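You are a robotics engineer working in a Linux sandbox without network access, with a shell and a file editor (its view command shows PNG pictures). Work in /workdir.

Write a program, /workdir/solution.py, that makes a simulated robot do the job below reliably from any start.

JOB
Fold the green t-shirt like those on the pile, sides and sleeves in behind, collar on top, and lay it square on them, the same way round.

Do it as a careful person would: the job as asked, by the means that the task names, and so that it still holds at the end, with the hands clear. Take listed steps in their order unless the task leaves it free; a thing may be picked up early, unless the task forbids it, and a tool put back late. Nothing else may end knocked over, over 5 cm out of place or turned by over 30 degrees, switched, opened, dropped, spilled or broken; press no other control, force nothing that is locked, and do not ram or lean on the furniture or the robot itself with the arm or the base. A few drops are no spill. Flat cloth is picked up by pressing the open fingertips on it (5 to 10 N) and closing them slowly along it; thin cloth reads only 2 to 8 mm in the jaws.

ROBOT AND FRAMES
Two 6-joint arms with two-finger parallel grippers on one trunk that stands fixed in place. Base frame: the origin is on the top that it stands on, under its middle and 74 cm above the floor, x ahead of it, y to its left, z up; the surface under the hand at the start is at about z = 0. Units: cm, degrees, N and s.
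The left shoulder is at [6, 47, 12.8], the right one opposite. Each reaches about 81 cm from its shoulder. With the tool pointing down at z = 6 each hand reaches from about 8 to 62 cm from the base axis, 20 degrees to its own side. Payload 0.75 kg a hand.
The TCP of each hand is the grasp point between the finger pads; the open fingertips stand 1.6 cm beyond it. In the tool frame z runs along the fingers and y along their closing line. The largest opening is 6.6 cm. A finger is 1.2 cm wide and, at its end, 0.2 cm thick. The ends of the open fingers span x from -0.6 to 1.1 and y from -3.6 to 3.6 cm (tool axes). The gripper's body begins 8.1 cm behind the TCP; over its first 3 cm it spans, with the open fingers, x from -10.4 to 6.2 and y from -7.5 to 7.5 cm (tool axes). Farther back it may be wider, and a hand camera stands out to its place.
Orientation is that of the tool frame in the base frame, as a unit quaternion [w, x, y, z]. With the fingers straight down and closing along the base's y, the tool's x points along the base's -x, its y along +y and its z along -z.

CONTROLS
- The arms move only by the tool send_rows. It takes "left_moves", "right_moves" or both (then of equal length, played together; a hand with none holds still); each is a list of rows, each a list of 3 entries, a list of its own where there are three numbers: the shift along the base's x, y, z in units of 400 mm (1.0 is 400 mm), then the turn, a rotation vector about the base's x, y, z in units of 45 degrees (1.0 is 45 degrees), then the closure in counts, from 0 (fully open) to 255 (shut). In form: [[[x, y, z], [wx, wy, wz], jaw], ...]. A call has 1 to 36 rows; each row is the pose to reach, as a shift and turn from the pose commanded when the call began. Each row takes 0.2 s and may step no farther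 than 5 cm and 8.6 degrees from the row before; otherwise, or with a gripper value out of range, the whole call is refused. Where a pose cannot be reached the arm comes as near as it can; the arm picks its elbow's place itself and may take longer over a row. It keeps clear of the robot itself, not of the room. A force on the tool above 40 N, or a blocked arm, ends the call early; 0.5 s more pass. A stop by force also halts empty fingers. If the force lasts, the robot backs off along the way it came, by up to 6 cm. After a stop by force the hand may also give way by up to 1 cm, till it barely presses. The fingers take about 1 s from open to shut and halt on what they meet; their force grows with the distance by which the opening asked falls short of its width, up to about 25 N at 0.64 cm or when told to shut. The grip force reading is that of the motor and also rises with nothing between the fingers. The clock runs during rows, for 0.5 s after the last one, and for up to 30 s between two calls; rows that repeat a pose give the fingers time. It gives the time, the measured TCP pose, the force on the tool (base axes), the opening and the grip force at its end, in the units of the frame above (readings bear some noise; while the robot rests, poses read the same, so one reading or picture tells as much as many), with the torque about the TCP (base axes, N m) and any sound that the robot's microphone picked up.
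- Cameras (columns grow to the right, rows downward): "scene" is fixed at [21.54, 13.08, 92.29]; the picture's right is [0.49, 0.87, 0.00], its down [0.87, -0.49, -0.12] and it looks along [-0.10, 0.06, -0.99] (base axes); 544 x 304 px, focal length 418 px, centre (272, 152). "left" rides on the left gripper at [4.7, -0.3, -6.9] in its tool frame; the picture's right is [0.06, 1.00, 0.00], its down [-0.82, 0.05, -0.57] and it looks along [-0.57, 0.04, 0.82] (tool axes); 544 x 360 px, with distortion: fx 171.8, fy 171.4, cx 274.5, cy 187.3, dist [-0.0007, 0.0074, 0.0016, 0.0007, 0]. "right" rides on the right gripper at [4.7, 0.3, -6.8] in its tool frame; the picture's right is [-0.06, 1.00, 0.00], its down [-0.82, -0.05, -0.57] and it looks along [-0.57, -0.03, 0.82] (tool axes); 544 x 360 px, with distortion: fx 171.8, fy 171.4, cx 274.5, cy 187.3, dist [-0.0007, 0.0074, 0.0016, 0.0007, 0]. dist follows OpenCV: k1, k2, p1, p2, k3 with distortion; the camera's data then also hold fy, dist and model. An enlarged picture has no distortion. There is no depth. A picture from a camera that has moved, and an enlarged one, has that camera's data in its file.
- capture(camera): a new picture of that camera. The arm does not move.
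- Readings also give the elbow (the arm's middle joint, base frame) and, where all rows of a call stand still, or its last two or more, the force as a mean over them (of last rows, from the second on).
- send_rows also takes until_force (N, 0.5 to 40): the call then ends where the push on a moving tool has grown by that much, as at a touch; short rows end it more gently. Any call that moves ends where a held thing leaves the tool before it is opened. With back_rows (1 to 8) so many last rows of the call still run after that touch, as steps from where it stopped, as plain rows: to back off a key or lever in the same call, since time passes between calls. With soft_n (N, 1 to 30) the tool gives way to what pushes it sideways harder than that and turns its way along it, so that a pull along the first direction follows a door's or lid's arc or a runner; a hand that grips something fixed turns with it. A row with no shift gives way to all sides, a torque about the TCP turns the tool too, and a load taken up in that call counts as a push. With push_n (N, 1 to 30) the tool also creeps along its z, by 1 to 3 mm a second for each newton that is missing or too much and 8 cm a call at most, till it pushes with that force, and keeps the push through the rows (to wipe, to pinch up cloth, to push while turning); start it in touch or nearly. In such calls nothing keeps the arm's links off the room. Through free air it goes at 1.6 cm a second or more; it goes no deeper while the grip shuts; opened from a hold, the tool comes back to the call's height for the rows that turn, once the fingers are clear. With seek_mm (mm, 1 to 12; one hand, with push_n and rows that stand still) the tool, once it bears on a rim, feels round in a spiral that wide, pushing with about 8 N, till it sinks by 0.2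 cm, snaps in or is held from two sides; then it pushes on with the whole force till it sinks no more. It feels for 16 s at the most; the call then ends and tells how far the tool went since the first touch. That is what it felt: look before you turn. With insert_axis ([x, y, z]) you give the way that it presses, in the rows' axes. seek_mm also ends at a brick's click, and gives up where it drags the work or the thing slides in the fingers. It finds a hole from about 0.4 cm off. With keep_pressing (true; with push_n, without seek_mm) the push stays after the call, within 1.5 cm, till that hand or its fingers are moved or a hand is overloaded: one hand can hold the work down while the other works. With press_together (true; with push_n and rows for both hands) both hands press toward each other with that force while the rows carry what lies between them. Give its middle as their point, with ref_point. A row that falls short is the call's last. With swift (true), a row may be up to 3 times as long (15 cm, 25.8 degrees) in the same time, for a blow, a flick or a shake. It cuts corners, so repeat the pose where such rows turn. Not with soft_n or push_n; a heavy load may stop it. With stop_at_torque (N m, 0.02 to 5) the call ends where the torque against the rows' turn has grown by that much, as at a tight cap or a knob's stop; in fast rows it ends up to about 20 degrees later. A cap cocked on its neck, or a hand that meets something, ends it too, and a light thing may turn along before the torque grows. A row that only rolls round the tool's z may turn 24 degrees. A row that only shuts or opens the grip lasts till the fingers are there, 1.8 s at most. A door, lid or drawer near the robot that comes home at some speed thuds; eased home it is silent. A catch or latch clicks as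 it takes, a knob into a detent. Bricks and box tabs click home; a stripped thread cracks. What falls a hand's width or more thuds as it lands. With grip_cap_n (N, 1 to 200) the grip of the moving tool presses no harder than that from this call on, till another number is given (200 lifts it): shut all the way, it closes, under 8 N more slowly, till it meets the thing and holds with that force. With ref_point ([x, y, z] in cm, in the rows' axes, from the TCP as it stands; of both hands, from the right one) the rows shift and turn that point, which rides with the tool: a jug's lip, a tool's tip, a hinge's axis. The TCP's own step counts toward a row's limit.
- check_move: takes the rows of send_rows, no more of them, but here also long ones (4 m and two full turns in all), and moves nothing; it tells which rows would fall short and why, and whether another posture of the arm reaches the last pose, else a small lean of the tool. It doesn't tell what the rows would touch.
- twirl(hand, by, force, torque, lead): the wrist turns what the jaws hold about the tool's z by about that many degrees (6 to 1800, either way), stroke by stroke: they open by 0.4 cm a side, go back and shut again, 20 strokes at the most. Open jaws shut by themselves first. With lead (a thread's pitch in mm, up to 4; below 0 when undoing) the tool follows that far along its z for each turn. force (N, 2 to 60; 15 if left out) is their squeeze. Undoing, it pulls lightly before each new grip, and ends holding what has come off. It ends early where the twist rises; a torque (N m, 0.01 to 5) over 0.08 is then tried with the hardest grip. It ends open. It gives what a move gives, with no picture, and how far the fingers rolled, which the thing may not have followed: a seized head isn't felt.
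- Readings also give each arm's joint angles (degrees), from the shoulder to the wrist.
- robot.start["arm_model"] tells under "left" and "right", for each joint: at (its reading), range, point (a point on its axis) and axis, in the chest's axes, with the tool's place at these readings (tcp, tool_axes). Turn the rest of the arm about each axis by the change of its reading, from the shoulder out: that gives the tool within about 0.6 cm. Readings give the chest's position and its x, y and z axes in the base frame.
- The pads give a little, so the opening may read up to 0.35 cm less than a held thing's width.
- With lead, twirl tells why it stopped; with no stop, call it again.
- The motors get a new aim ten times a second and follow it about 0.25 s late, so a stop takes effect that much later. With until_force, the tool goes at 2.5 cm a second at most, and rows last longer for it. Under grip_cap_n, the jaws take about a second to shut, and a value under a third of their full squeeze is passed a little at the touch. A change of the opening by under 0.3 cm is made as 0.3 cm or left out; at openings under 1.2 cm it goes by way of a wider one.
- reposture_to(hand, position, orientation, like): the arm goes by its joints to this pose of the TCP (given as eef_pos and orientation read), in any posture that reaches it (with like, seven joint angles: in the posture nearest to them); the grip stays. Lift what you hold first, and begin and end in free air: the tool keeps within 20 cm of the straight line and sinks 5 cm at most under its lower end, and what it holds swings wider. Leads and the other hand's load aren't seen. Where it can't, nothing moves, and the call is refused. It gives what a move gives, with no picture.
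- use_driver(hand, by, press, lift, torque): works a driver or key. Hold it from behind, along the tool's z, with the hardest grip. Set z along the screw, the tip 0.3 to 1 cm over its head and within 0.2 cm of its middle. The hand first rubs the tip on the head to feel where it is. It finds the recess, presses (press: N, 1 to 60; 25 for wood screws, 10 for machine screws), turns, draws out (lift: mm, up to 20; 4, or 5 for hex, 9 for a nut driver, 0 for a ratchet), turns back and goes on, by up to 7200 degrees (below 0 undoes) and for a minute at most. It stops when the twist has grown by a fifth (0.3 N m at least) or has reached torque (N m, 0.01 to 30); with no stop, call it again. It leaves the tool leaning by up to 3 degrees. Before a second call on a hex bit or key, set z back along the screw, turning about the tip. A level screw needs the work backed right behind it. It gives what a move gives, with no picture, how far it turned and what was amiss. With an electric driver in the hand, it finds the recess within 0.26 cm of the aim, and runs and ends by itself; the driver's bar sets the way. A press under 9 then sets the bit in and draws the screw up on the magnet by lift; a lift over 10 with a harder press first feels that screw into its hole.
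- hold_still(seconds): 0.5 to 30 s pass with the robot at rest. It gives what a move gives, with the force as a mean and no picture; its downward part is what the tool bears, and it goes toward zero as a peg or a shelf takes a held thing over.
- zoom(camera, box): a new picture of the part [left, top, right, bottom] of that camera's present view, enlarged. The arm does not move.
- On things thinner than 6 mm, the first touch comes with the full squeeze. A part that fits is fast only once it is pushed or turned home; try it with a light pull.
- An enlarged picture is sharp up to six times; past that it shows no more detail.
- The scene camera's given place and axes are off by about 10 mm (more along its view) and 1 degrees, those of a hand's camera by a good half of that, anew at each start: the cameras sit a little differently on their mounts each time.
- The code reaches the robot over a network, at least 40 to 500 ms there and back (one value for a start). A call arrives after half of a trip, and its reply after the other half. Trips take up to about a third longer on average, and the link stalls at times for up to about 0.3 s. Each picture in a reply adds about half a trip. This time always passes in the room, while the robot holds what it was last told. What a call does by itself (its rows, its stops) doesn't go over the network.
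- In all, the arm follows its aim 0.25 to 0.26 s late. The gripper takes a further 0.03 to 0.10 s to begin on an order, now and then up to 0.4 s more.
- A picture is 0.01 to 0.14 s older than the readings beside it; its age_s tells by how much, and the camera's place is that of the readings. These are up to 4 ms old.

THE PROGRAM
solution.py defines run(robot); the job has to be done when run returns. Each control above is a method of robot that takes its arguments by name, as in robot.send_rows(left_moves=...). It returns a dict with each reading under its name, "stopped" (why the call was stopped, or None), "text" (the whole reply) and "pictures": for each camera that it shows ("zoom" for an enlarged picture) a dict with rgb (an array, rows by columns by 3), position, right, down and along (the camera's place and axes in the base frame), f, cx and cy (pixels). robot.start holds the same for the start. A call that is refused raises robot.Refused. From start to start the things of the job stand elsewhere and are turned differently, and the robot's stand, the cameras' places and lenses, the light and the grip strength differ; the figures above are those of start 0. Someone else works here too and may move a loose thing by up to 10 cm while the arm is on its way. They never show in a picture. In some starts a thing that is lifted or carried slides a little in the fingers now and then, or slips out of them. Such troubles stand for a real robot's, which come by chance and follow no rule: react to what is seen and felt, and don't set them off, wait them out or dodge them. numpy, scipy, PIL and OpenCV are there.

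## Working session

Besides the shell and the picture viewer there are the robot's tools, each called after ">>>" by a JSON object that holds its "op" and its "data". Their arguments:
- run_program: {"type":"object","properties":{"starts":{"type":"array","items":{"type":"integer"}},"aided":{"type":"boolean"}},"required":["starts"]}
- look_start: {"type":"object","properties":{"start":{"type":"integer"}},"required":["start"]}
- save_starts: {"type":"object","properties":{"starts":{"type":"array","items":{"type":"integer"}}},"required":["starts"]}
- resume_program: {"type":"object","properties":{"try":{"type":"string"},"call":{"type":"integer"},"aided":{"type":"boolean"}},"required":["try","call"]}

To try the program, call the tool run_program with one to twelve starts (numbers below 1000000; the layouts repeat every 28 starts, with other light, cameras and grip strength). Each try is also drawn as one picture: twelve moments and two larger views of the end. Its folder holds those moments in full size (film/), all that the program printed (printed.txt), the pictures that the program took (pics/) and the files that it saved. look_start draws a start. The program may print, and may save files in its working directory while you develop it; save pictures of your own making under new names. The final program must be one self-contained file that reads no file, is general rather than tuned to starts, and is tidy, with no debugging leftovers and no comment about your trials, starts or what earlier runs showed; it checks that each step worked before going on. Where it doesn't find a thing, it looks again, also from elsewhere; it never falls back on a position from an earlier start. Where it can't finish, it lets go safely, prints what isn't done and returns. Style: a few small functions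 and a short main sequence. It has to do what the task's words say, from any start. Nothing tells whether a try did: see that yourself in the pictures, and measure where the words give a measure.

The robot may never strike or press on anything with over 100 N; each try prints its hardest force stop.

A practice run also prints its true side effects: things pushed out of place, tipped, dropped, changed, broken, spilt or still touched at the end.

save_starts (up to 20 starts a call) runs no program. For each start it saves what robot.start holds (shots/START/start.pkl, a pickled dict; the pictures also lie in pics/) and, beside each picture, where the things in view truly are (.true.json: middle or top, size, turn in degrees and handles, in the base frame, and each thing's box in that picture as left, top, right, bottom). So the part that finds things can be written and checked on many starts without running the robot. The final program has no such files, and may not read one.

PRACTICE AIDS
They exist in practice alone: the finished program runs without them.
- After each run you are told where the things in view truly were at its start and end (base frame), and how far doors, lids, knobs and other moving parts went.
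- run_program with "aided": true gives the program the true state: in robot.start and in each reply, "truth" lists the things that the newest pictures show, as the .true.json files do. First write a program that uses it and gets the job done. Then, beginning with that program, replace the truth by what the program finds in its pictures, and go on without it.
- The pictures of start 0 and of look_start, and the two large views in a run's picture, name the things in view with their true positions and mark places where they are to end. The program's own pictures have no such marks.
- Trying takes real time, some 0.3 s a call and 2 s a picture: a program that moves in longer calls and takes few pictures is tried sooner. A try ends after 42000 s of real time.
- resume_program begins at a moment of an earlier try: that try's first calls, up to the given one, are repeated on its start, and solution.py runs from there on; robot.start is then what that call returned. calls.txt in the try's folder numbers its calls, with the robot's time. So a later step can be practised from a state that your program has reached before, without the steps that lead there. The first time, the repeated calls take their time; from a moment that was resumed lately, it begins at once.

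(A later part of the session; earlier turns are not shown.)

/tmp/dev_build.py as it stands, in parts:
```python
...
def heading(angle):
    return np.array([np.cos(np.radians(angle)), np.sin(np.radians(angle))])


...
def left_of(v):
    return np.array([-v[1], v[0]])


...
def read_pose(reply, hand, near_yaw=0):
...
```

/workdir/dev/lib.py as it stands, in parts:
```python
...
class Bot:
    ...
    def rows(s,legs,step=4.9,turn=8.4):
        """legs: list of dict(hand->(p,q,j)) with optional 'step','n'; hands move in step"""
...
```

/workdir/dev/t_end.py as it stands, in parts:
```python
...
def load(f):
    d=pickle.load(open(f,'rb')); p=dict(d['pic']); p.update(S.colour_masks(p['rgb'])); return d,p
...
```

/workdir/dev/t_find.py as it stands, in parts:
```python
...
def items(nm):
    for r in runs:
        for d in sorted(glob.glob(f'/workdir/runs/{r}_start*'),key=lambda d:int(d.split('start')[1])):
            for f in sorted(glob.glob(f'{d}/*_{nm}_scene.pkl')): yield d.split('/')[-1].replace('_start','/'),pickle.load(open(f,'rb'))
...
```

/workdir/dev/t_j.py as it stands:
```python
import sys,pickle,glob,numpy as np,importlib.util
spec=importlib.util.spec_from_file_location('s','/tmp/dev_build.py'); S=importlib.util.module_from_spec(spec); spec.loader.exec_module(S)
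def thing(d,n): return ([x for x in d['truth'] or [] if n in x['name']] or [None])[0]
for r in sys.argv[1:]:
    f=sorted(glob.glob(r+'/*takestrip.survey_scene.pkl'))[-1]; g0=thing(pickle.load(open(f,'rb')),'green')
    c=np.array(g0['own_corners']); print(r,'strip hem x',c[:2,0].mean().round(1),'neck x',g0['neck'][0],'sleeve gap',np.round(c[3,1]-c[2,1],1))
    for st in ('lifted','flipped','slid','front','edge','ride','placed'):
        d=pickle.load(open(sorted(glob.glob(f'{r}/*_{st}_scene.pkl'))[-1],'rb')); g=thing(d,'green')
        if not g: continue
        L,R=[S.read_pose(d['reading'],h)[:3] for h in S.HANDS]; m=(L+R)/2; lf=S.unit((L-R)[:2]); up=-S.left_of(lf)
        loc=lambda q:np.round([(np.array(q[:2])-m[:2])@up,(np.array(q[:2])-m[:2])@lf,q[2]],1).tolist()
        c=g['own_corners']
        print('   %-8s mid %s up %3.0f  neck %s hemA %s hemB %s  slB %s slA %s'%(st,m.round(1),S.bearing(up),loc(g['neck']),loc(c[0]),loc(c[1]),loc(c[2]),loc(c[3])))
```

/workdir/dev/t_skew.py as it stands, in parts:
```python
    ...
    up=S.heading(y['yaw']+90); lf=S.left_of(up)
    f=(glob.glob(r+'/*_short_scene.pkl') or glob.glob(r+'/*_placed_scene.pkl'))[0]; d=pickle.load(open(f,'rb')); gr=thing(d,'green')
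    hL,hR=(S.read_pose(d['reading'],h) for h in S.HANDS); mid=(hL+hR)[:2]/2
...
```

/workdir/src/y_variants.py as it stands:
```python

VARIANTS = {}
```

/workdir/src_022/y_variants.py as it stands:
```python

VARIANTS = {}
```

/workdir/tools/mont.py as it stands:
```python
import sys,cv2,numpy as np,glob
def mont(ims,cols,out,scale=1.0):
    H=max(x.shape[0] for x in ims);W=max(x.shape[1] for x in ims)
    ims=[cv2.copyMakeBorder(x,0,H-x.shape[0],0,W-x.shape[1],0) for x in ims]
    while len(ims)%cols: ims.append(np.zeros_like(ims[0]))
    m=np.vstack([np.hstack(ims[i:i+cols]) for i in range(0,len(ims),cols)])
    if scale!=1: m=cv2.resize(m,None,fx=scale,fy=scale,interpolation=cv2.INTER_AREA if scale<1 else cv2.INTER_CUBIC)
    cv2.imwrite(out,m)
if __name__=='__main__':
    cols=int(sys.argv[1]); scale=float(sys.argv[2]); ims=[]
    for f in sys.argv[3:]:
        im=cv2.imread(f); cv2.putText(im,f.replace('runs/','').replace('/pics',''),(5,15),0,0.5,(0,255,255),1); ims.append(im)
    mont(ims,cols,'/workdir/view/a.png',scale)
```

View /workdir/view/e22.png

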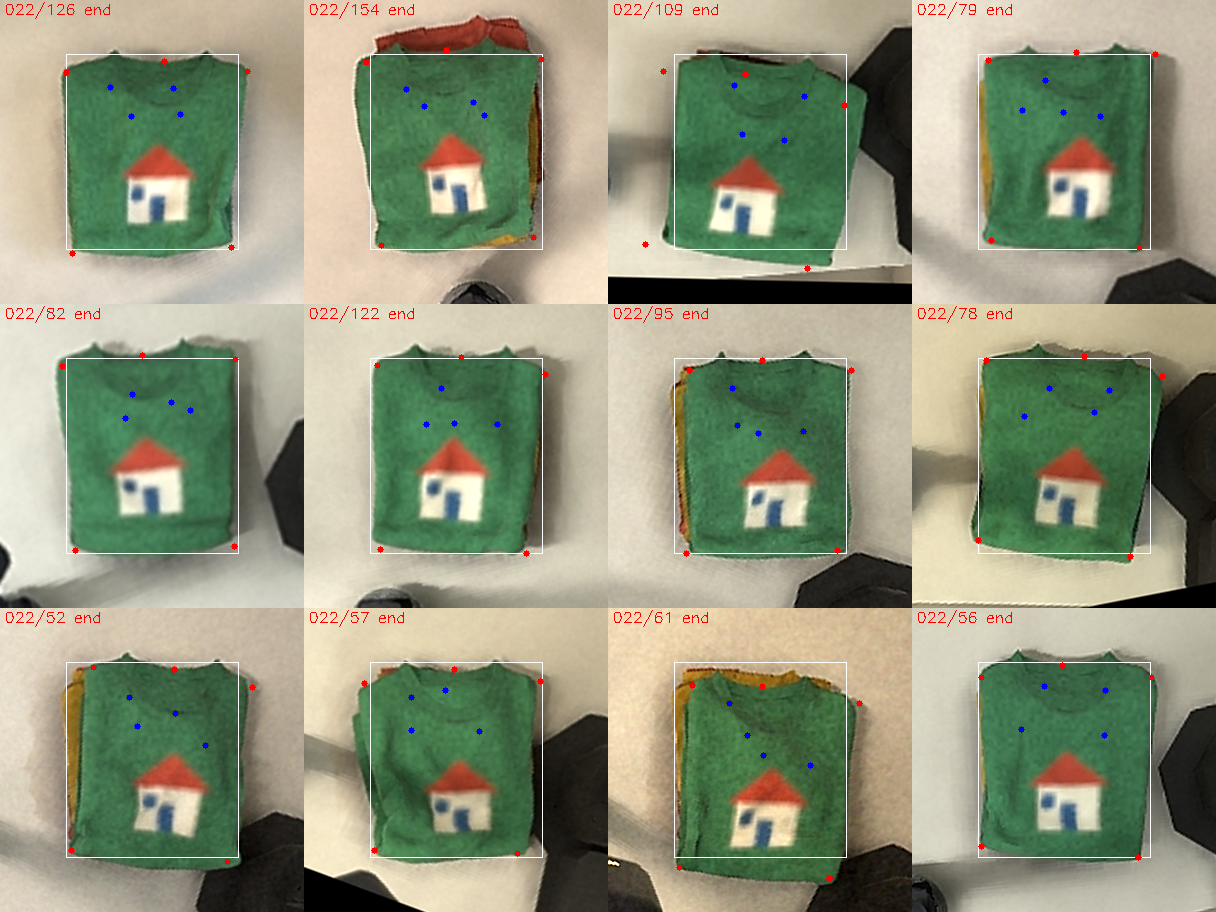

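```bash
cd /workdir; K=3.6 python3 dev/t_seq.py view/s22.png lifted,flipped,slid,front,edge,ride,placed runs/022_start154 runs/022_start126 runs/022_start109 runs/022_start61 runs/022_start52; python3 dev/t_j.py runs/022_start154 runs/022_start126 runs/022_start109 runs/022_start61 runs/022_start52 runs/022_start78 runs/022_start82
```

```text
runs/022_start154 strip hem x 9.2 neck x 52.6 sleeve gap -9.2
   lifted   mid [48.1 17.8 12.5] up  17  neck [5.4, -2.3, 0.2] hemA [-12.3, 4.9, 0.2] hemB [-13.3, -2.6, 0.1]  slB [-2.7, 2.8, 0.5] slA [-7.9, -4.4, 0.1]
   flipped  mid [33.8 15.7 13.4] up  10  neck [15.8, -1.7, 0.2] hemA [-1.9, 3.7, 0.2] hemB [-2.8, -3.9, 0.1]  slB [7.4, 2.4, 0.5] slA [4.1, -5.7, 0.1]
   slid     mid [ 44.6 -24.3  14. ] up  17  neck [13.3, 1.1, 0.2] hemA [-4.9, 7.8, 0.2] hemB [-5.7, 2.0, 0.9]  slB [4.1, 3.3, 0.6] slA [0.9, -4.8, 0.1]
   front    mid [ 37.1 -23.3  13. ] up -26  neck [15.6, 1.1, 0.2] hemA [-2.6, 4.5, 0.2] hemB [0.1, -0.9, 0.9]  slB [7.0, 3.2, 0.5] slA [5.8, -4.7, 0.1]
   edge     mid [ 27.8 -18.2  15.8] up -27  neck [15.3, -2.6, 0.2] hemA [7.6, 3.2, 0.1] hemB [8.2, -3.2, 2.6]  slB [8.9, 1.9, 2.4] slA [8.7, -5.5, 4.5]
   ride     mid [ 19.5 -13.6  15.7] up -26  neck [16.8, -3.1, 0.2] hemA [13.6, 2.8, 2.8] hemB [11.2, -4.7, 4.3]  slB [11.8, 0.9, 4.8] slA [10.1, -6.1, 5.9]
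   placed   mid [10.5 -5.8  6.7] up -36  neck [22.3, -1.3, 3.4] hemA [17.9, 4.1, 5.0] hemB [15.3, -4.1, 5.1]  slB [15.6, 2.1, 5.2] slA [13.7, -5.2, 5.8]
runs/022_start126 strip hem x 7.0 neck x 52.3 sleeve gap -8.2
   lifted   mid [48.3 17.6 13.4] up  17  neck [6.1, -4.6, 0.2] hemA [-12.6, 1.9, 0.2] hemB [-12.9, -4.3, 0.1]  slB [-1.8, 0.8, 0.5] slA [-6.8, -5.2, 0.5]
   flipped  mid [33.8 15.8 13.5] up  10  neck [16.2, -1.9, 0.2] hemA [-0.8, 0.4, 0.2] hemB [-0.9, -5.0, 0.1]  slB [7.6, 1.5, 0.5] slA [5.8, -5.7, 0.3]
   slid     mid [ 44.7 -23.2  13. ] up  17  neck [13.6, 0.4, 0.2] hemA [-5.9, 7.7, 0.2] hemB [-6.0, 2.5, 0.2]  slB [4.5, 3.1, 0.5] slA [3.7, -3.8, 0.1]
   front    mid [ 37.3 -22.5  11.8] up -25  neck [15.0, -0.3, 0.2] hemA [-3.1, 3.3, 0.2] hemB [-0.9, -1.4, 0.2]  slB [6.5, 2.6, 0.5] slA [6.8, -3.9, 0.1]
   edge     mid [ 28.1 -17.5  15.9] up -26  neck [14.7, -4.2, 0.2] hemA [7.0, 2.6, 0.1] hemB [9.2, -4.3, 0.2]  slB [8.6, 0.6, 2.9] slA [9.0, -5.8, 3.4]
   ride     mid [ 19.6 -13.   15.8] up -24  neck [15.6, -4.9, 3.2] hemA [13.6, 2.0, 5.0] hemB [12.6, -5.6, 5.5]  slB [9.6, -0.0, 5.3] slA [9.2, -6.3, 5.1]
   placed   mid [13.2 -9.5  6.8] up -26  neck [21.8, -4.2, 4.3] hemA [18.9, 2.7, 5.0] hemB [18.3, -5.2, 5.7]  slB [15.1, 0.4, 5.2] slA [15.0, -5.8, 5.1]
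runs/022_start109 strip hem x 9.6 neck x 55.1 sleeve gap -9.8
   lifted   mid [42.8 15.8 13.9] up  16  neck [11.4, -1.8, 0.2] hemA [-13.2, -0.9, 0.2] hemB [-12.0, -7.1, 0.2]  slB [2.5, 0.5, 0.5] slA [-1.6, -6.2, 0.1]
   flipped  mid [28.5 14.  13.3] up   7  neck [15.4, 0.6, 0.2] hemA [-1.2, -1.6, 0.6] hemB [0.1, -6.5, 0.2]  slB [7.0, 1.2, 0.5] slA [6.2, -4.7, 0.4]
   slid     mid [ 21.4 -24.9  13. ] up  15  neck [15.0, -0.3, 0.2] hemA [-2.1, -0.4, 0.2] hemB [-1.1, -6.0, 0.2]  slB [6.3, 0.4, 0.5] slA [5.5, -5.4, 0.4]
   front    mid [ 19.4 -24.9  13.1] up   3  neck [15.4, -0.3, 0.2] hemA [-1.0, -1.0, 0.3] hemB [-0.0, -6.2, 0.2]  slB [6.8, 0.2, 0.6] slA [6.1, -5.5, 0.6]
   edge     mid [  8.1 -24.3  16. ] up   4  neck [14.7, -2.1, 0.2] hemA [9.4, -1.1, 0.2] hemB [6.5, -6.6, 0.2]  slB [7.7, -0.8, 3.2] slA [6.6, -6.1, 3.1]
   ride     mid [ -0.7 -23.4  15.6] up   2  neck [16.9, -2.1, 1.8] hemA [16.2, -0.7, 3.0] hemB [14.3, -9.0, 2.8]  slB [10.7, -1.5, 5.5] slA [9.9, -6.7, 5.5]
   placed   mid [ -8.4 -23.1   6.7] up   3  neck [20.7, -1.8, 4.4] hemA [19.4, -0.3, 5.1] hemB [17.7, -9.0, 4.9]  slB [13.2, -1.2, 5.2] slA [12.4, -6.3, 4.8]
runs/022_start61 strip hem x 7.9 neck x 53.3 sleeve gap -11.1
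   lifted   mid [45.6 16.6 13.2] up  13  neck [7.5, -0.3, 0.2] hemA [-13.4, 3.6, 0.2] hemB [-12.4, -6.0, 0.2]  slB [-0.8, 4.3, 0.6] slA [-5.9, -5.3, 0.1]
   flipped  mid [31.  15.1 13.7] up   3  neck [14.8, 1.8, 0.2] hemA [-3.4, 3.5, 0.2] hemB [-2.8, -5.8, 0.2]  slB [6.2, 4.3, 0.5] slA [3.7, -5.8, 0.4]
   slid     mid [ 30.8 -13.   13. ] up  33  neck [15.2, 0.0, 0.2] hemA [-2.2, 6.8, 0.2] hemB [-1.2, 2.5, 1.1]  slB [6.9, 3.2, 0.5] slA [2.8, -6.5, 0.1]
   front    mid [ 30.8 -13.1  12.8] up  31  neck [15.2, 0.5, 0.2] hemA [-2.4, 6.6, 0.2] hemB [-1.2, 2.4, 1.1]  slB [6.9, 3.3, 0.5] slA [3.0, -6.4, 0.1]
   edge     mid [ 21.7 -18.7  15.7] up  33  neck [14.5, -2.9, 0.2] hemA [8.2, 2.9, 0.2] hemB [7.4, -0.6, 4.0]  slB [10.1, 0.1, 3.3] slA [5.4, -7.3, 4.2]
   ride     mid [ 13.6 -23.2  15.7] up  32  neck [16.9, -2.7, 2.7] hemA [15.5, 2.0, 4.5] hemB [8.1, -1.9, 5.2]  slB [11.6, -0.4, 5.6] slA [6.1, -7.8, 4.3]
   placed   mid [  6.9 -27.    6.8] up  30  neck [20.5, -0.9, 4.3] hemA [18.6, 3.2, 4.8] hemB [12.1, -1.0, 5.4]  slB [14.4, 1.0, 6.0] slA [10.9, -7.0, 5.0]
runs/022_start52 strip hem x 7.8 neck x 53.5 sleeve gap -9.4
   lifted   mid [47.  19.3 13.1] up  14  neck [6.0, -3.5, 0.2] hemA [-11.7, 4.4, 0.2] hemB [-13.3, -2.8, 0.1]  slB [-1.7, 2.5, 0.5] slA [-6.8, -5.3, 0.1]
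   flipped  mid [32.6 17.4 13.2] up   5  neck [15.9, -1.2, 0.2] hemA [0.5, 3.5, 0.2] hemB [0.1, -3.8, 0.1]  slB [7.1, 2.2, 0.6] slA [5.9, -6.7, 0.3]
   slid     mid [ 32.6 -17.4  13.1] up  18  neck [14.2, 1.0, 0.2] hemA [-1.5, 3.2, 0.2] hemB [-0.2, -0.2, 1.3]  slB [5.0, 2.9, 0.5] slA [4.8, -6.3, 0.1]
   front    mid [ 32.5 -17.7  12.5] up  18  neck [14.3, 0.9, 0.2] hemA [-1.5, 2.9, 0.2] hemB [-0.1, -0.4, 1.3]  slB [5.0, 2.7, 0.5] slA [5.0, -6.4, 0.1]
   edge     mid [ 22.3 -20.8  15.9] up  21  neck [14.9, -4.3, 0.2] hemA [8.2, 1.5, 0.2] hemB [9.0, -3.4, 1.8]  slB [8.7, 0.6, 3.4] slA [7.3, -7.9, 4.9]
   ride     mid [ 13.3 -23.9  15.8] up  20  neck [16.5, -4.6, 1.9] hemA [14.2, 0.7, 5.0] hemB [12.3, -4.9, 6.0]  slB [10.7, -0.2, 5.7] slA [8.9, -8.7, 6.9]
   placed   mid [  6.2 -25.9   6.6] up  17  neck [22.2, -4.7, 4.3] hemA [18.8, 1.0, 5.2] hemB [16.6, -4.7, 6.1]  slB [15.1, 0.0, 5.5] slA [12.7, -8.4, 6.1]
runs/022_start78 strip hem x 7.6 neck x 53.4 sleeve gap -13.0
   lifted   mid [42.9 17.1 12. ] up  19  neck [9.2, -4.6, 0.2] hemA [-11.6, 0.8, 0.2] hemB [-13.0, -5.4, 0.2]  slB [2.0, 5.9, 1.2] slA [-3.4, -4.7, 0.1]
   flipped  mid [28.3 15.5 12.6] up   9  neck [15.7, -2.8, 0.2] hemA [0.9, -1.2, 0.2] hemB [0.0, -7.4, 0.2]  slB [6.7, 5.3, 1.1] slA [6.8, -5.0, 0.1]
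   slid     mid [ 24.7 -22.6  13. ] up   9  neck [13.8, -0.2, 0.2] hemA [-2.3, 1.0, 0.2] hemB [-4.7, -3.9, 0.2]  slB [3.2, 6.0, 1.3] slA [4.2, -3.6, 0.1]
   front    mid [ 23.5 -22.9  12.9] up   3  neck [14.0, -0.5, 0.2] hemA [-1.5, 0.6, 0.2] hemB [-3.5, -4.7, 0.2]  slB [3.5, 5.8, 1.3] slA [4.9, -3.8, 0.1]
   edge     mid [ 13.1 -22.8  15.8] up   2  neck [13.2, -2.0, 0.2] hemA [7.6, 1.2, 0.4] hemB [5.4, -5.7, 0.1]  slB [6.5, 4.5, 4.4] slA [6.0, -4.2, 2.2]
   ride     mid [  3.2 -22.7  15.7] up   4  neck [14.4, -4.3, 2.1] hemA [11.3, -0.3, 5.2] hemB [11.1, -7.4, 4.9]  slB [8.3, 3.1, 5.8] slA [8.3, -5.6, 4.7]
   placed   mid [ -4.  -22.4   7. ] up   2  neck [21.0, -5.3, 4.0] hemA [17.2, -0.7, 5.2] hemB [16.7, -8.3, 5.2]  slB [13.9, 2.5, 5.8] slA [14.1, -6.3, 4.7]
runs/022_start82 strip hem x 10.4 neck x 53.3 sleeve gap -11.8
   lifted   mid [47.5 16.7 13.8] up  24  neck [6.6, -2.1, 0.2] hemA [-11.4, 0.7, 0.2] hemB [-12.0, -3.8, 0.1]  slB [-1.3, 4.7, 0.6] slA [-6.7, -5.4, 0.1]
   flipped  mid [32.8 15.5 14. ] up  16  neck [15.7, 0.5, 0.2] hemA [-1.7, -1.2, 0.2] hemB [-1.6, -4.9, 0.2]  slB [6.5, 4.6, 0.8] slA [4.8, -6.4, 0.1]
   slid     mid [ 38.2 -27.9  12.5] up  15  neck [15.1, 2.9, 0.2] hemA [-5.7, 4.4, 0.2] hemB [-7.0, 1.5, 0.6]  slB [4.9, 4.5, 0.5] slA [5.1, -5.1, 0.1]
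   front    mid [ 32.4 -28.   13.5] up -13  neck [16.0, 1.4, 0.2] hemA [-1.9, 1.8, 0.2] hemB [-2.2, -1.4, 0.5]  slB [6.7, 3.5, 0.7] slA [7.3, -5.1, 0.1]
   edge     mid [ 22.7 -25.1  15.4] up -16  neck [16.5, -0.8, 0.2] hemA [8.0, 1.1, 0.1] hemB [8.7, -3.3, 0.2]  slB [9.2, 2.6, 2.9] slA [9.1, -6.0, 1.6]
   ride     mid [ 13.6 -22.4  15.6] up -16  neck [16.9, 0.5, 0.9] hemA [13.8, 1.9, 4.9] hemB [12.6, -2.8, 4.9]  slB [10.8, 3.2, 5.5] slA [11.5, -5.2, 5.4]
   placed   mid [  6.3 -20.2   7. ] up -15  neck [23.2, 0.8, 3.6] hemA [18.2, 2.3, 5.0] hemB [17.1, -2.6, 4.8]  slB [15.2, 3.3, 5.5] slA [15.9, -5.0, 5.3]
```

View /workdir/view/s22.png

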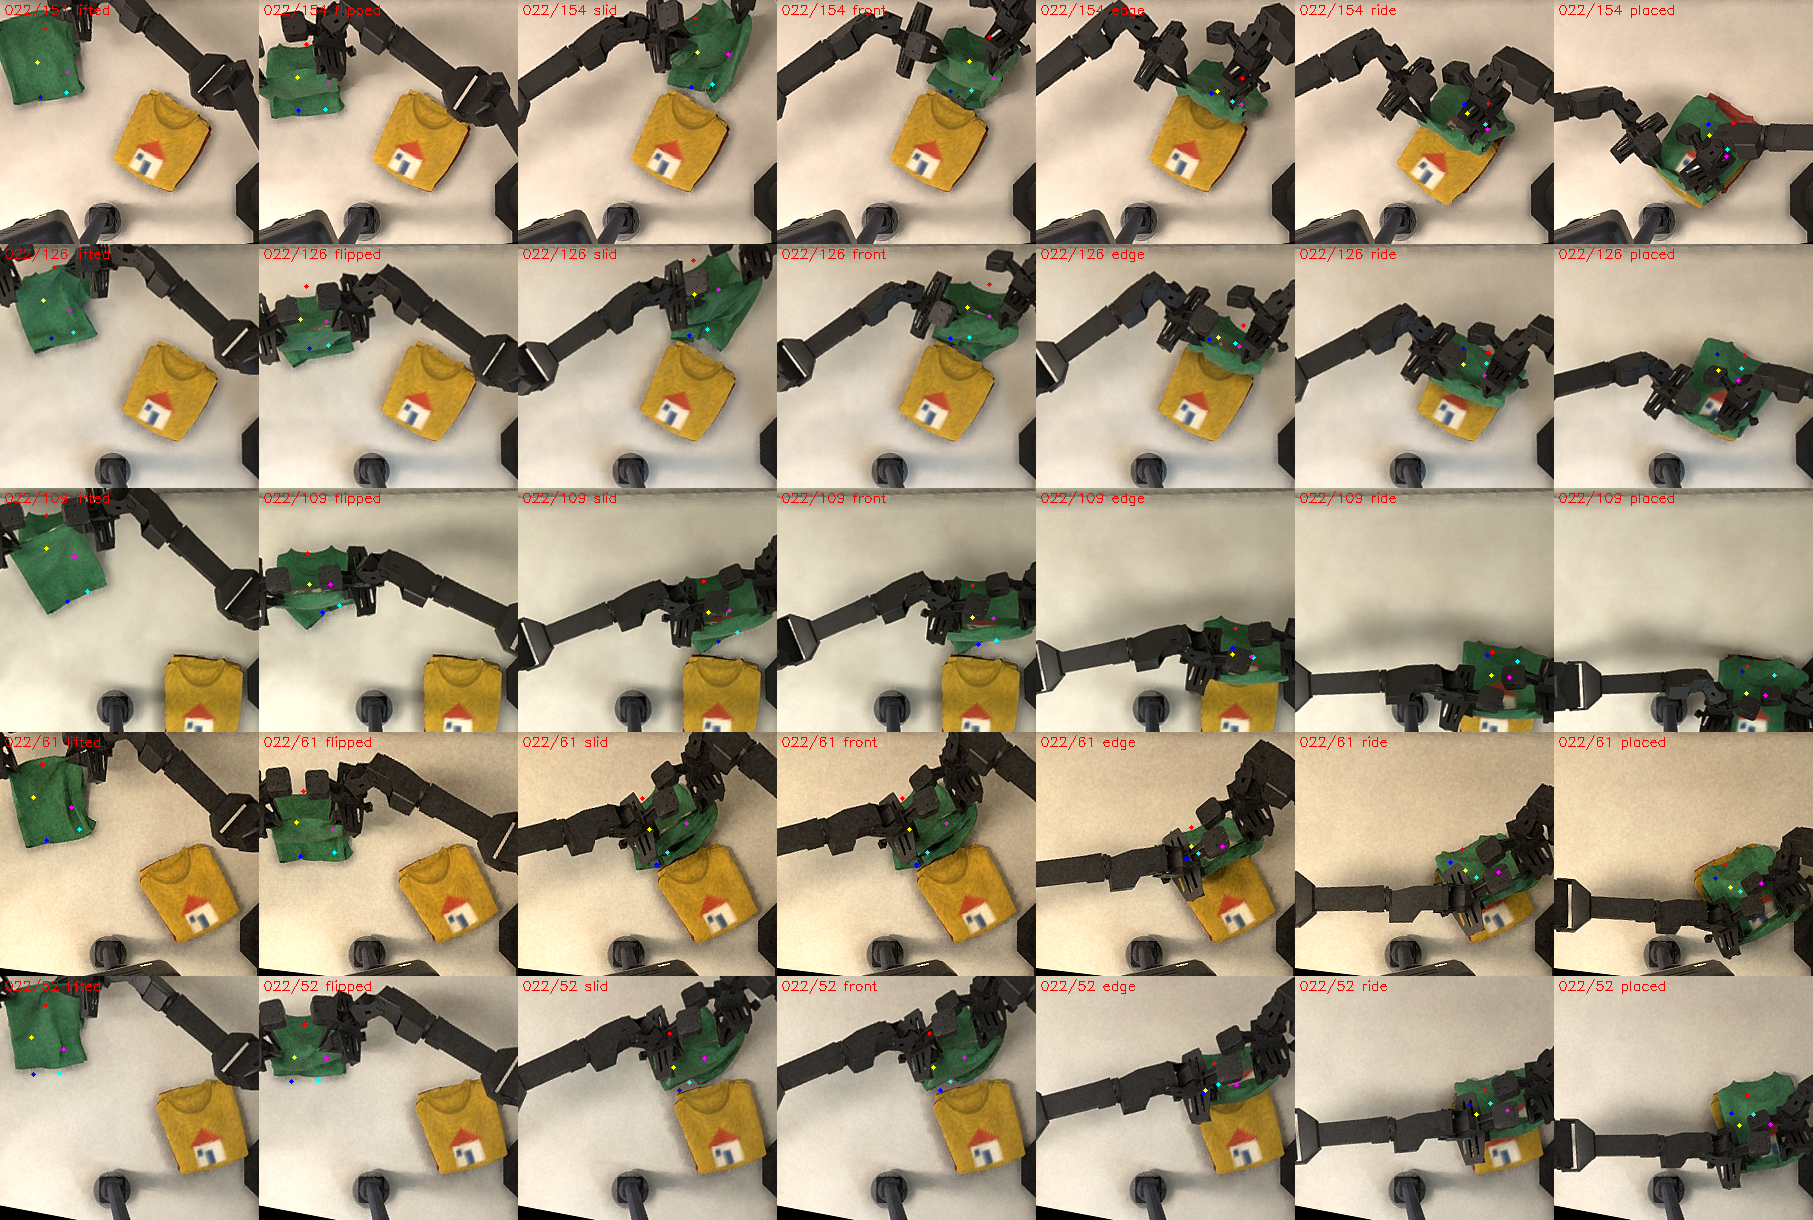

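```bash
cd /workdir; cat dev/t_end.py; cat dev/t_j.py; grep -n "LEAD_TURN, \|^FOLD_BACK\|^LOW" src_020/a_head.py src_021/a_head.py src_022/a_head.py; grep -n "LEAD" src_020/e_steps.py src_021/e_steps.py; cat src_020/y_variants.py src_021/y_variants.py
```

```text
"""t_end.py out cols stage run_dirs...: top views of a stage in the true frame of the pile"""
import sys,pickle,glob,cv2,numpy as np,importlib.util
sys.path.insert(0,'/workdir/tools')
from mont import mont
spec=importlib.util.spec_from_file_location('s','/tmp/dev_build.py'); S=importlib.util.module_from_spec(spec); spec.loader.exec_module(S)
def load(f):
    d=pickle.load(open(f,'rb')); p=dict(d['pic']); p.update(S.colour_masks(p['rgb'])); return d,p
def thing(d,n): return ([x for x in d['truth'] or [] if n in x['name']] or [None])[0]
ims=[]; K=int(__import__('os').environ.get('K',10)); H=19
for r in sys.argv[4:]:
    first=sorted(glob.glob(r+'/*_scene.pkl'))[0]
    d0,p0=load(first); y0=thing(d0,'yellow')
    try: v=S.View(p0,'pile',3.5); off=S.find_oblong(v,S.heading(y0['yaw']+90)).middle-y0['centre'][:2]
    except Exception as e: off=np.zeros(2)
    for st in sys.argv[3].split(','):
      for f in sorted(glob.glob(f'{r}/*_{st}_scene.pkl'))[-1:]:
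        d,p=load(f); y=thing(d,'yellow') or y0; g=thing(d,'green')
        if y is None:
            for k in range(0,28):
                pass
            sid=int(r.split('start')[-1])%28
            import json
            T=[x for j in glob.glob(f'/workdir/shots/{sid}/**/*.true.json',recursive=True) for x in (lambda t:t if isinstance(t,list) else t.get('things',[]))(json.load(open(j))) if 'yellow' in x['name']]
            if T: y=T[0]
            else:
                o=S.find_oblong(S.View(p0,'pile',3.5),np.array([1.,0])); y=dict(centre=np.r_[o.middle,0],yaw=S.bearing(o.up)-90); print('   (no truth for pile)')
        if y0 is None: y0=y; off=S.find_oblong(S.View(p0,'pile',3.5),S.heading(y0['yaw']+90)).middle-y0['centre'][:2]
        c=np.array(y['centre'][:2]); up=S.heading(y['yaw']+90); lf=S.left_of(up)
        a,b=np.mgrid[H:-H:2*H*K*1j,H:-H:2*H*K*1j]
        pts=np.dstack([c+off+a[...,None]*up+b[...,None]*lf,np.full(a.shape,4.6)])
        u,w=S.project(p,pts); im=cv2.remap(np.ascontiguousarray(p['rgb'][...,::-1]),u.astype(np.float32),w.astype(np.float32),cv2.INTER_CUBIC)
        im=np.clip(im*(190/np.percentile(p['rgb'],90))*1.25,0,255).astype(np.uint8)
        loc=lambda q:np.array([(np.array(q[:2])-c)@up,(np.array(q[:2])-c)@lf])
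        px=lambda l:(int((H-l[1])*K),int((H-l[0])*K))
        cv2.rectangle(im,px((12.2,10.75)),px((-12.2,-10.75)),(255,255,255),1)
        name=r.split('runs/')[-1].replace('_start','/')+' '+st
        if g:
            for q in g['corners']+[g['neck']]: cv2.circle(im,px(loc(q)),3,(0,0,255),-1)
            for q in g['own_corners']: cv2.circle(im,px(loc(q)),3,(255,0,0),-1)
            print(name,'corners',[loc(q).round(1).tolist() for q in g['corners']],'neck',loc(g['neck']).round(1),'top',g['top_z'],'pile moved',np.round(c-y0['centre'][:2],1),y['yaw']-y0['yaw'])
        cv2.putText(im,name,(4,14),0,.5,(0,0,255),1); ims.append(im)
mont(ims,int(sys.argv[2]),sys.argv[1])
import sys,pickle,glob,numpy as np,importlib.util
spec=importlib.util.spec_from_file_location('s','/tmp/dev_build.py'); S=importlib.util.module_from_spec(spec); spec.loader.exec_module(S)
def thing(d,n): return ([x for x in d['truth'] or [] if n in x['name']] or [None])[0]
for r in sys.argv[1:]:
    f=sorted(glob.glob(r+'/*takestrip.survey_scene.pkl'))[-1]; g0=thing(pickle.load(open(f,'rb')),'green')
    c=np.array(g0['own_corners']); print(r,'strip hem x',c[:2,0].mean().round(1),'neck x',g0['neck'][0],'sleeve gap',np.round(c[3,1]-c[2,1],1))
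    for st in ('lifted','flipped','slid','front','edge','ride','placed'):
        d=pickle.load(open(sorted(glob.glob(f'{r}/*_{st}_scene.pkl'))[-1],'rb')); g=thing(d,'green')
        if not g: continue
        L,R=[S.read_pose(d['reading'],h)[:3] for h in S.HANDS]; m=(L+R)/2; lf=S.unit((L-R)[:2]); up=-S.left_of(lf)
        loc=lambda q:np.round([(np.array(q[:2])-m[:2])@up,(np.array(q[:2])-m[:2])@lf,q[2]],1).tolist()
        c=g['own_corners']
        print('   %-8s mid %s up %3.0f  neck %s hemA %s hemB %s  slB %s slA %s'%(st,m.round(1),S.bearing(up),loc(g['neck']),loc(c[0]),loc(c[1]),loc(c[2]),loc(c[3])))
src_020/a_head.py:43:FOLD_BACK = 11                              # the fingertips end this far behind the pile's middle
src_020/a_head.py:46:LOW, RIDE, DROP = 13.5, 11.5, 2.8           # its height over the table, over the pile, and where it is let go
src_020/a_head.py:47:LEAD_TURN, LEAD_ASIDE = 3.3, 0.7            # the hands aim so far left, as the drawn shirt trails to their right
src_021/a_head.py:43:FOLD_BACK = 10.5                            # the fingertips end this far behind the pile's middle
src_021/a_head.py:47:LOW, RIDE, DROP = 13.5, 11.5, 2.8           # its height over the table, over the pile, and where it is let go
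src_021/a_head.py:48:LEAD_TURN, LEAD_ASIDE = 1.8, 0.5            # the hands aim so far left, as the drawn shirt trails to their right
src_022/a_head.py:43:FOLD_BACK = 10.7                            # the fingertips end this far behind the pile's middle
src_022/a_head.py:47:LOW, RIDE, DROP = 13.0, 11.5, 2.8           # its height over the table, over the pile, and where it is let go
src_022/a_head.py:48:LEAD_TURN, LEAD_ASIDE = 1.8, 0.5            # the hands aim so far left, as the drawn shirt trails to their right
src_020/e_steps.py:144:    return swung(drops, LEAD_TURN, (3 - FOLD_BACK) * pile.up + LEAD_ASIDE * left_of(pile.up))
src_021/e_steps.py:144:    return swung(drops, LEAD_TURN, (3 - FOLD_BACK) * pile.up + LEAD_ASIDE * left_of(pile.up))

MID, DEEP = dict(LOW=12, PEEL_X=43), dict(LOW=10.5, PEEL_X=42)
VARIANTS = {70: {}, 39: {}, 59: {}, 53: {}, 32: {}, 77: MID, 55: MID, 29: MID, 91: MID, 66: MID, 64: DEEP, 45: DEEP}

STRONG = dict(CURL=4, CRAB=10, LOW=12.8)
VARIANTS = {105: STRONG, 83: STRONG, 92: STRONG, 119: STRONG, 60: STRONG, 54: STRONG}
```

```bash
cd /workdir; cat > dev/t_base.py <<'EOF'
import json, glob, numpy as np
for s in range(28):
    best=None
    for f in glob.glob(f'/workdir/shots/{s}/**/*.true.json', recursive=True):
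        t=json.load(open(f)); t=t if isinstance(t,list) else t.get('things',t)
        for x in t:
            if 'yellow' in x['name']: best=x
    if not best: print(s,'?'); continue
    c=np.array(best.get('middle') or best.get('top'))[:2]; yaw=[v for k,v in best.items() if 'turn' in k or 'yaw' in k][0]+90
    up=np.array([np.cos(np.radians(yaw)),np.sin(np.radians(yaw))]); le=np.array([-up[1],up[0]])
    b=np.array([6,-47])-c; bl=np.array([b@up,b@le]); d=np.linalg.norm(np.maximum(abs(bl)-[12.2,10.75],0))
    p=-c; pl=np.array([p@up,p@le]); dp=np.linalg.norm(np.maximum(abs(pl)-[12.2,10.75],0))
    print(s,c,round(yaw),'base at',bl.round(1),'gap',round(d-9.5,1),'post at',pl.round(1),'gap',round(dp,1))
EOF
python3 dev/t_base.py
```

```text
Traceback (most recent call last):
  File "/workdir/dev/t_base.py", line 9, in <module>
    c=np.array(best.get('middle') or best.get('top'))[:2]; yaw=[v for k,v in best.items() if 'turn' in k or 'yaw' in k][0]+90
      ~~~~~~~~~~~~~~~~~~~~~~~~~~~~~~~~~~~~~~~~~~~~~~~^^^^
IndexError: too many indices for array: array is 0-dimensional, but 1 were indexed
```

```bash
cd /workdir; cat > dev/t_base.py <<'EOF'
import json, glob, numpy as np, pickle
P={}
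for r in sorted(glob.glob('/workdir/runs/02*_start*'))+sorted(glob.glob('/workdir/runs/01[5-9]*_start*')):
    s=int(r.split('start')[-1])%28
    if s in P: continue
    fs=sorted(glob.glob(r+'/*_scene.pkl'))
    if not fs: continue
    y=[x for x in pickle.load(open(fs[0],'rb'))['truth'] or [] if 'yellow' in x['name']]
    if y: P[s]=y[0]
for s in range(28):
    if s not in P:
        for f in glob.glob(f'/workdir/shots/{s}/**/*.true.json', recursive=True):
            t=json.load(open(f)); t=t if isinstance(t,list) else t.get('things',t)
            for x in t:
                if 'yellow' in x['name']: P[s]=x
    if s not in P: print(s,'?'); continue
    c=np.array(P[s]['centre'][:2]); yaw=P[s]['yaw']+90
    up=np.array([np.cos(np.radians(yaw)),np.sin(np.radians(yaw))]); le=np.array([-up[1],up[0]])
    b=np.array([6,-47])-c; bl=np.array([b@up,b@le]); d=np.linalg.norm(np.maximum(abs(bl)-[12.2,10.75],0))
    p=-c; pl=np.array([p@up,p@le]); dp=np.linalg.norm(np.maximum(abs(pl)-[12.2,10.75],0))
    print(s,c,round(yaw),'base at',bl.round(1),'gap',round(d-9.5,1),'post at',pl.round(1),'gap',round(dp,1))
pickle.dump(P,open('/workdir/dev/piles.pkl','wb'))
EOF
python3 dev/t_base.py
cat > dev/t_stat.py <<'EOF'
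import sys,pickle,glob,numpy as np,importlib.util
spec=importlib.util.spec_from_file_location('s','/tmp/dev_build.py'); S=importlib.util.module_from_spec(spec); spec.loader.exec_module(S)
def thing(d,n): return ([x for x in d['truth'] or [] if n in x['name']] or [None])[0]
P=pickle.load(open('/workdir/dev/piles.pkl','rb')); rows=[]
for r in sys.argv[1:]:
    s=int(r.split('start')[-1]); fs=sorted(glob.glob(r+'/*_end_scene.pkl'))
    if not fs: continue
    d=pickle.load(open(fs[-1],'rb')); g=thing(d,'green'); y=thing(d,'yellow') or P.get(s%28)
    if not g or not y: continue
    c=np.array(y['centre'][:2]); up=S.heading(y['yaw']+90); lf=S.left_of(up)
    loc=lambda q:np.array([(np.array(q[:2])-c)@up,(np.array(q[:2])-c)@lf])
    C=np.array([loc(q) for q in g['corners']]); F=C[C[:,0]>0]; B=C[C[:,0]<0]
    if len(F)!=2: continue
    F=F[np.argsort(-F[:,1])]; B=B[np.argsort(-B[:,1])]
    rot=lambda E:-np.degrees(np.arctan2(E[0,0]-E[1,0],E[0,1]-E[1,1]))
    n=loc(g['neck'])
    p=pickle.load(open(sorted(glob.glob(r+'/*_placed_scene.pkl'))[-1],'rb'))
    L,R=[S.read_pose(p['reading'],h)[:3] for h in S.HANDS]
    rows.append([y['yaw']+90,*c,*F.mean(0),*B.mean(0),*n,rot(F),rot(B),np.degrees(np.arctan2((F-B).mean(0)[1],(F-B).mean(0)[0])),F[0,1]-F[1,1],B[0,1]-B[1,1]])
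    print('%-12s L%2d'%(r[5:].replace('_start','/'),s%28),'brg %3.0f at %4.1f %5.1f | front %4.1f %4.1f back %5.1f %4.1f neck %4.1f %4.1f | rotF %3.0f rotB %3.0f axis %3.0f | wF %4.1f wB %4.1f'%tuple(rows[-1]))
A=np.array(rows); print('mean',A.mean(0).round(1)); print('sd  ',A.std(0).round(1))
pickle.dump(A,open('/tmp/A.pkl','wb'))
EOF
for r in 020 021 022; do python3 dev/t_stat.py runs/${r}_start*; done
```

```text
0 [ 13.8 -23.4] -16 base at [ -1.  -24.8] gap 4.6 post at [-19.7  18.7] gap 10.9
1 [  6.1 -25.1] 13 base at [ -5.  -21.3] gap 1.1 post at [-0.3 25.8] gap 15.1
2 [ 13.8 -23. ] 10 base at [-11.8 -22.3] gap 2.0 post at [-9.6 25. ] gap 14.3
3 [ 13.9 -25.1] 0 base at [ -7.9 -21.9] gap 1.6 post at [-13.9  25.1] gap 14.5
4 [ 14.2 -25.5] -14 base at [ -2.8 -22.8] gap 2.6 post at [-19.9  21.3] gap 13.1
5 [ 17.  -21.8] 29 base at [-21.8 -16.7] gap 1.8 post at [-4.3 27.3] gap 16.6
6 [ 16.4 -23.8] -16 base at [ -3.6 -25.2] gap 4.9 post at [-22.3  18.4] gap 12.7
7 [ 14.2 -24.4] -25 base at [  2.1 -23.9] gap 3.7 post at [-23.2  16.1] gap 12.2
8 [ 20.5 -24.1] -3 base at [-13.3 -23.6] gap 3.4 post at [-21.7  23. ] gap 15.5
9 [ 11.1 -21.7] -19 base at [  3.4 -25.6] gap 5.3 post at [-17.6  16.9] gap 8.2
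10 ?
11 [ 24.3 -25.6] 16 base at [-23.5 -15.5] gap 2.8 post at [-16.3  31.3] gap 21.0
12 [ 20.1 -22.4] 17 base at [-20.7 -19.4] gap 2.6 post at [-12.7  27.3] gap 16.6
13 [ 11.4 -22.2] 10 base at [ -9.6 -23.5] gap 3.2 post at [-7.4 23.8] gap 13.1
14 [ 21.9 -15.9] -29 base at [  1.2 -34.9] gap 14.7 post at [-26.9   3.3] gap 14.7
15 [ 19.  -22.7] -4 base at [-11.3 -25.1] gap 4.9 post at [-20.5  21.3] gap 13.5
16 [ 13.  -20.8] -10 base at [ -2.3 -27. ] gap 6.8 post at [-16.4  18.2] gap 8.6
17 [ 18.6 -25.5] -5 base at [-10.7 -22.5] gap 2.3 post at [-20.8  23.8] gap 15.6
18 [ 10.4 -21.6] 6 base at [ -7.  -24.8] gap 4.6 post at [-8.1 22.6] gap 11.8
19 [ 13.  -20.8] -9 base at [ -2.8 -27. ] gap 6.7 post at [-16.1  18.5] gap 8.7
20 [ 16.5 -22. ] -9 base at [ -6.5 -26.3] gap 6.1 post at [-19.7  19.1] gap 11.3
21 [ 22.9 -23. ] -13 base at [-11.1 -27.2] gap 6.9 post at [-27.5  17.3] gap 16.6
22 [  4.8 -24.3] 0 base at [  1.2 -22.7] gap 2.4 post at [-4.8 24.3] gap 13.6
23 [ 21.  -22.3] 28 base at [-24.8 -14.8] gap 3.8 post at [-8.1 29.5] gap 18.8
24 [ 17.1 -24.4] 17 base at [-17.2 -18.4] gap -0.4 post at [-9.2 28.3] gap 17.6
25 ?
26 [ 17.2 -23.2] -16 base at [ -4.2 -26. ] gap 5.7 post at [-22.9  17.6] gap 12.7
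27 [ 22.2 -13.9] 20 base at [-26.5 -25.6] gap 11.1 post at [-16.1  20.7] gap 10.6
020/29       L 1 brg  14 at  5.5 -25.2 | front 10.8  0.7 back -12.0  0.6 neck 12.2  1.6 | rotF   1 rotB   0 axis   0 | wF 22.1 wB 18.1
020/32       L 4 brg -14 at 14.2 -25.5 | front  8.9  0.1 back -12.5  0.7 neck 10.6 -0.4 | rotF  -3 rotB   5 axis  -1 | wF 23.1 wB 17.9
020/39       L11 brg  16 at 24.3 -25.6 | front  9.0 -0.6 back -13.2  1.1 neck 11.4  0.5 | rotF  -4 rotB  -4 axis  -4 | wF 22.3 wB 19.4
020/45       L17 brg  -5 at 18.6 -25.6 | front  9.9  1.4 back -12.3  0.2 neck 10.8  3.1 | rotF   3 rotB   5 axis   3 | wF 20.9 wB 17.5
020/55       L27 brg  20 at 22.2 -13.9 | front 10.7  0.3 back -12.8  0.2 neck 11.4  1.7 | rotF   3 rotB   0 axis   0 | wF 20.6 wB 17.8
020/59       L 3 brg   0 at 13.9 -25.1 | front 10.3  0.9 back -13.6 -0.3 neck 10.7  1.0 | rotF   3 rotB   6 axis   3 | wF 19.8 wB 17.8
020/64       L 8 brg  -6 at 20.0 -24.1 | front  9.7 -1.7 back -12.9  0.6 neck 11.0 -0.6 | rotF  -1 rotB  -1 axis  -6 | wF 21.4 wB 18.1
020/66       L10 brg  -1 at 22.0  -9.7 | front  9.3 -0.3 back -12.2  0.5 neck 11.0 -0.2 | rotF  -1 rotB  -0 axis  -2 | wF 21.7 wB 17.2
020/70       L14 brg -34 at 21.9 -16.5 | front  9.3 -0.0 back -13.3  0.2 neck 10.6  0.4 | rotF   0 rotB   3 axis  -1 | wF 22.7 wB 17.7
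020/77       L21 brg -13 at 22.9 -23.0 | front  9.8  0.5 back -13.1  1.2 neck 10.5  1.2 | rotF   2 rotB  -3 axis  -2 | wF 20.5 wB 18.1
020/91       L 7 brg -35 at 13.8 -25.5 | front  9.5  1.2 back -14.2  0.5 neck  9.9  1.9 | rotF   3 rotB   1 axis   2 | wF 18.8 wB 19.5
mean [ -5.3  18.1 -21.8   9.7   0.2 -12.9   0.5  10.9   0.9   0.6   0.9  -0.7
  21.3  18.1]
sd   [17.5  5.4  5.4  0.6  0.8  0.6  0.4  0.6  1.1  2.5  3.1  2.6  1.2  0.7]
021/105      L21 brg -13 at 22.9 -23.0 | front 10.1  0.8 back -12.8  0.3 neck 11.5  0.6 | rotF   3 rotB   0 axis   1 | wF 22.5 wB 18.6
021/119      L 7 brg -25 at 14.2 -24.4 | front 10.7 -0.2 back -12.5  0.7 neck 12.0  0.4 | rotF   2 rotB  -3 axis  -2 | wF 21.3 wB 19.1
021/51       L23 brg  25 at 19.8 -22.7 | front 12.4 -1.4 back -10.6 -0.8 neck 13.0 -1.7 | rotF   3 rotB   3 axis  -1 | wF 21.6 wB 18.9
021/54       L26 brg -16 at 17.2 -23.2 | front 11.2  1.7 back -11.1  0.5 neck 11.7  2.8 | rotF   3 rotB   6 axis   3 | wF 20.2 wB 19.0
021/60       L 4 brg -15 at 14.1 -25.5 | front 10.6 -0.5 back -12.4  0.5 neck 11.7 -1.8 | rotF  -1 rotB   0 axis  -3 | wF 21.3 wB 17.1
021/67       L11 brg  16 at 24.3 -25.6 | front 10.4 -1.3 back -11.7 -0.4 neck 12.3 -0.8 | rotF  -0 rotB   2 axis  -2 | wF 23.0 wB 20.3
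021/73       L17 brg  -5 at 18.5 -25.5 | front  9.9  1.0 back -11.7  0.2 neck 11.7  2.4 | rotF   1 rotB   2 axis   2 | wF 23.0 wB 19.5
021/83       L27 brg  20 at 22.2 -13.9 | front 10.4  0.1 back -12.0 -0.1 neck 11.3 -0.1 | rotF   4 rotB   2 axis   1 | wF 21.7 wB 19.9
021/92       L 8 brg  -3 at 20.5 -24.1 | front 11.0  0.2 back -11.8  0.2 neck 13.4 -0.3 | rotF  -1 rotB  -2 axis  -0 | wF 20.5 wB 21.0
021/94       L10 brg  -1 at 22.0  -9.7 | front 10.1 -1.3 back -12.2  0.6 neck 11.4 -2.0 | rotF  -9 rotB  -2 axis  -5 | wF 21.1 wB 18.4
021/98       L14 brg -29 at 21.9 -15.9 | front 13.4  0.1 back  -4.5 -7.6 neck 13.9 -3.3 | rotF   8 rotB  15 axis  23 | wF 18.6 wB 17.9
mean [ -4.2  19.8 -21.2  10.9  -0.1 -11.2  -0.5  12.2  -0.3   1.2   2.1   1.5
  21.3  19.1]
sd   [17.2  3.3  5.2  1.   1.   2.2  2.3  0.9  1.8  4.   4.9  7.2  1.2  1. ]
022/122      L10 brg  -3 at 21.6  -9.3 | front 10.8 -0.7 back -11.9  0.3 neck 12.3 -0.7 | rotF  -3 rotB  -1 axis  -2 | wF 21.0 wB 18.2
022/126      L14 brg -29 at 21.9 -15.9 | front 10.0 -0.7 back -12.3 -0.0 neck 11.3 -1.6 | rotF   0 rotB   2 axis  -2 | wF 22.6 wB 19.8
022/154      L14 brg -42 at 17.5 -12.3 | front 11.3  0.3 back -11.2 -0.2 neck 12.7  1.2 | rotF   1 rotB   3 axis   1 | wF 22.0 wB 19.0
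022/52       L24 brg  17 at 17.1 -24.4 | front 10.3 -2.6 back -12.0  0.3 neck 11.3 -2.8 | rotF  -7 rotB  -4 axis  -8 | wF 19.9 wB 19.5
022/56       L 0 brg -16 at 13.8 -23.4 | front 10.3 -0.3 back -11.5  0.5 neck 11.8  0.2 | rotF  -0 rotB  -4 axis  -2 | wF 21.2 wB 19.6
022/57       L 1 brg  13 at  5.8 -25.3 | front  9.6  0.4 back -11.5  1.3 neck 11.3  0.2 | rotF   1 rotB  -1 axis  -2 | wF 22.0 wB 17.9
022/61       L 5 brg  26 at 17.0 -21.5 | front  8.2 -2.0 back -14.1  0.7 neck  9.2 -0.4 | rotF  -6 rotB  -4 axis  -7 | wF 20.9 wB 18.7
022/78       L22 brg   0 at  4.8 -24.3 | front 10.9 -1.3 back -11.6  1.2 neck 12.4 -2.5 | rotF  -5 rotB  -6 axis  -6 | wF 22.0 wB 19.0
022/79       L23 brg  27 at 20.6 -22.5 | front 11.8 -1.0 back -11.5 -0.2 neck 12.5 -1.5 | rotF   2 rotB  -3 axis  -2 | wF 20.9 wB 18.6
022/82       L26 brg -17 at 16.4 -23.0 | front 11.7  0.4 back -11.5 -0.4 neck 12.6  1.1 | rotF   2 rotB   2 axis   2 | wF 21.6 wB 19.9
022/95       L11 brg  16 at 24.3 -25.6 | front 10.6 -1.3 back -12.0 -0.3 neck 12.0 -0.3 | rotF   0 rotB   1 axis  -3 | wF 20.3 wB 18.9
mean [ -0.7  16.4 -20.7  10.5  -0.8 -11.9   0.3  11.8  -0.6  -1.4  -1.4  -2.8
  21.3  19. ]
sd   [21.9  6.   5.3  1.   0.9  0.8  0.5  1.   1.3  3.3  2.9  2.9  0.8  0.6]
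```

```bash
cd /workdir; K=9 python3 dev/t_end.py view/h.png 4 slid,front,edge,ride runs/022_start154 runs/022_start126 runs/021_start98 >/dev/null; sed -i 's/H=19$/H=int(__import__("os").environ.get("H",19))/' dev/t_end.py; H=30 K=7 python3 dev/t_end.py view/h.png 4 slid,front,edge,ride runs/022_start154 runs/022_start126 runs/021_start98 > /dev/null; for s in 154 126 61; do grep -o 'real=[0-9]*/[0-9]*' runs/022_start$s/log.txt | tail -1; stat -c '%y' runs/022_start$s/log.txt runs/022_start$s/00*scene.pkl | cut -c12-19 | head -2; done; nproc; uptime
```

```text
real=4/6755
05:43:14
03:50:51
real=2/7142
05:49:41
03:50:53
real=1/7325
05:53:30
03:51:40
2
 07:13:03 up 1 day, 10:21,  0 users,  load average: 0.16, 0.07, 0.01
```

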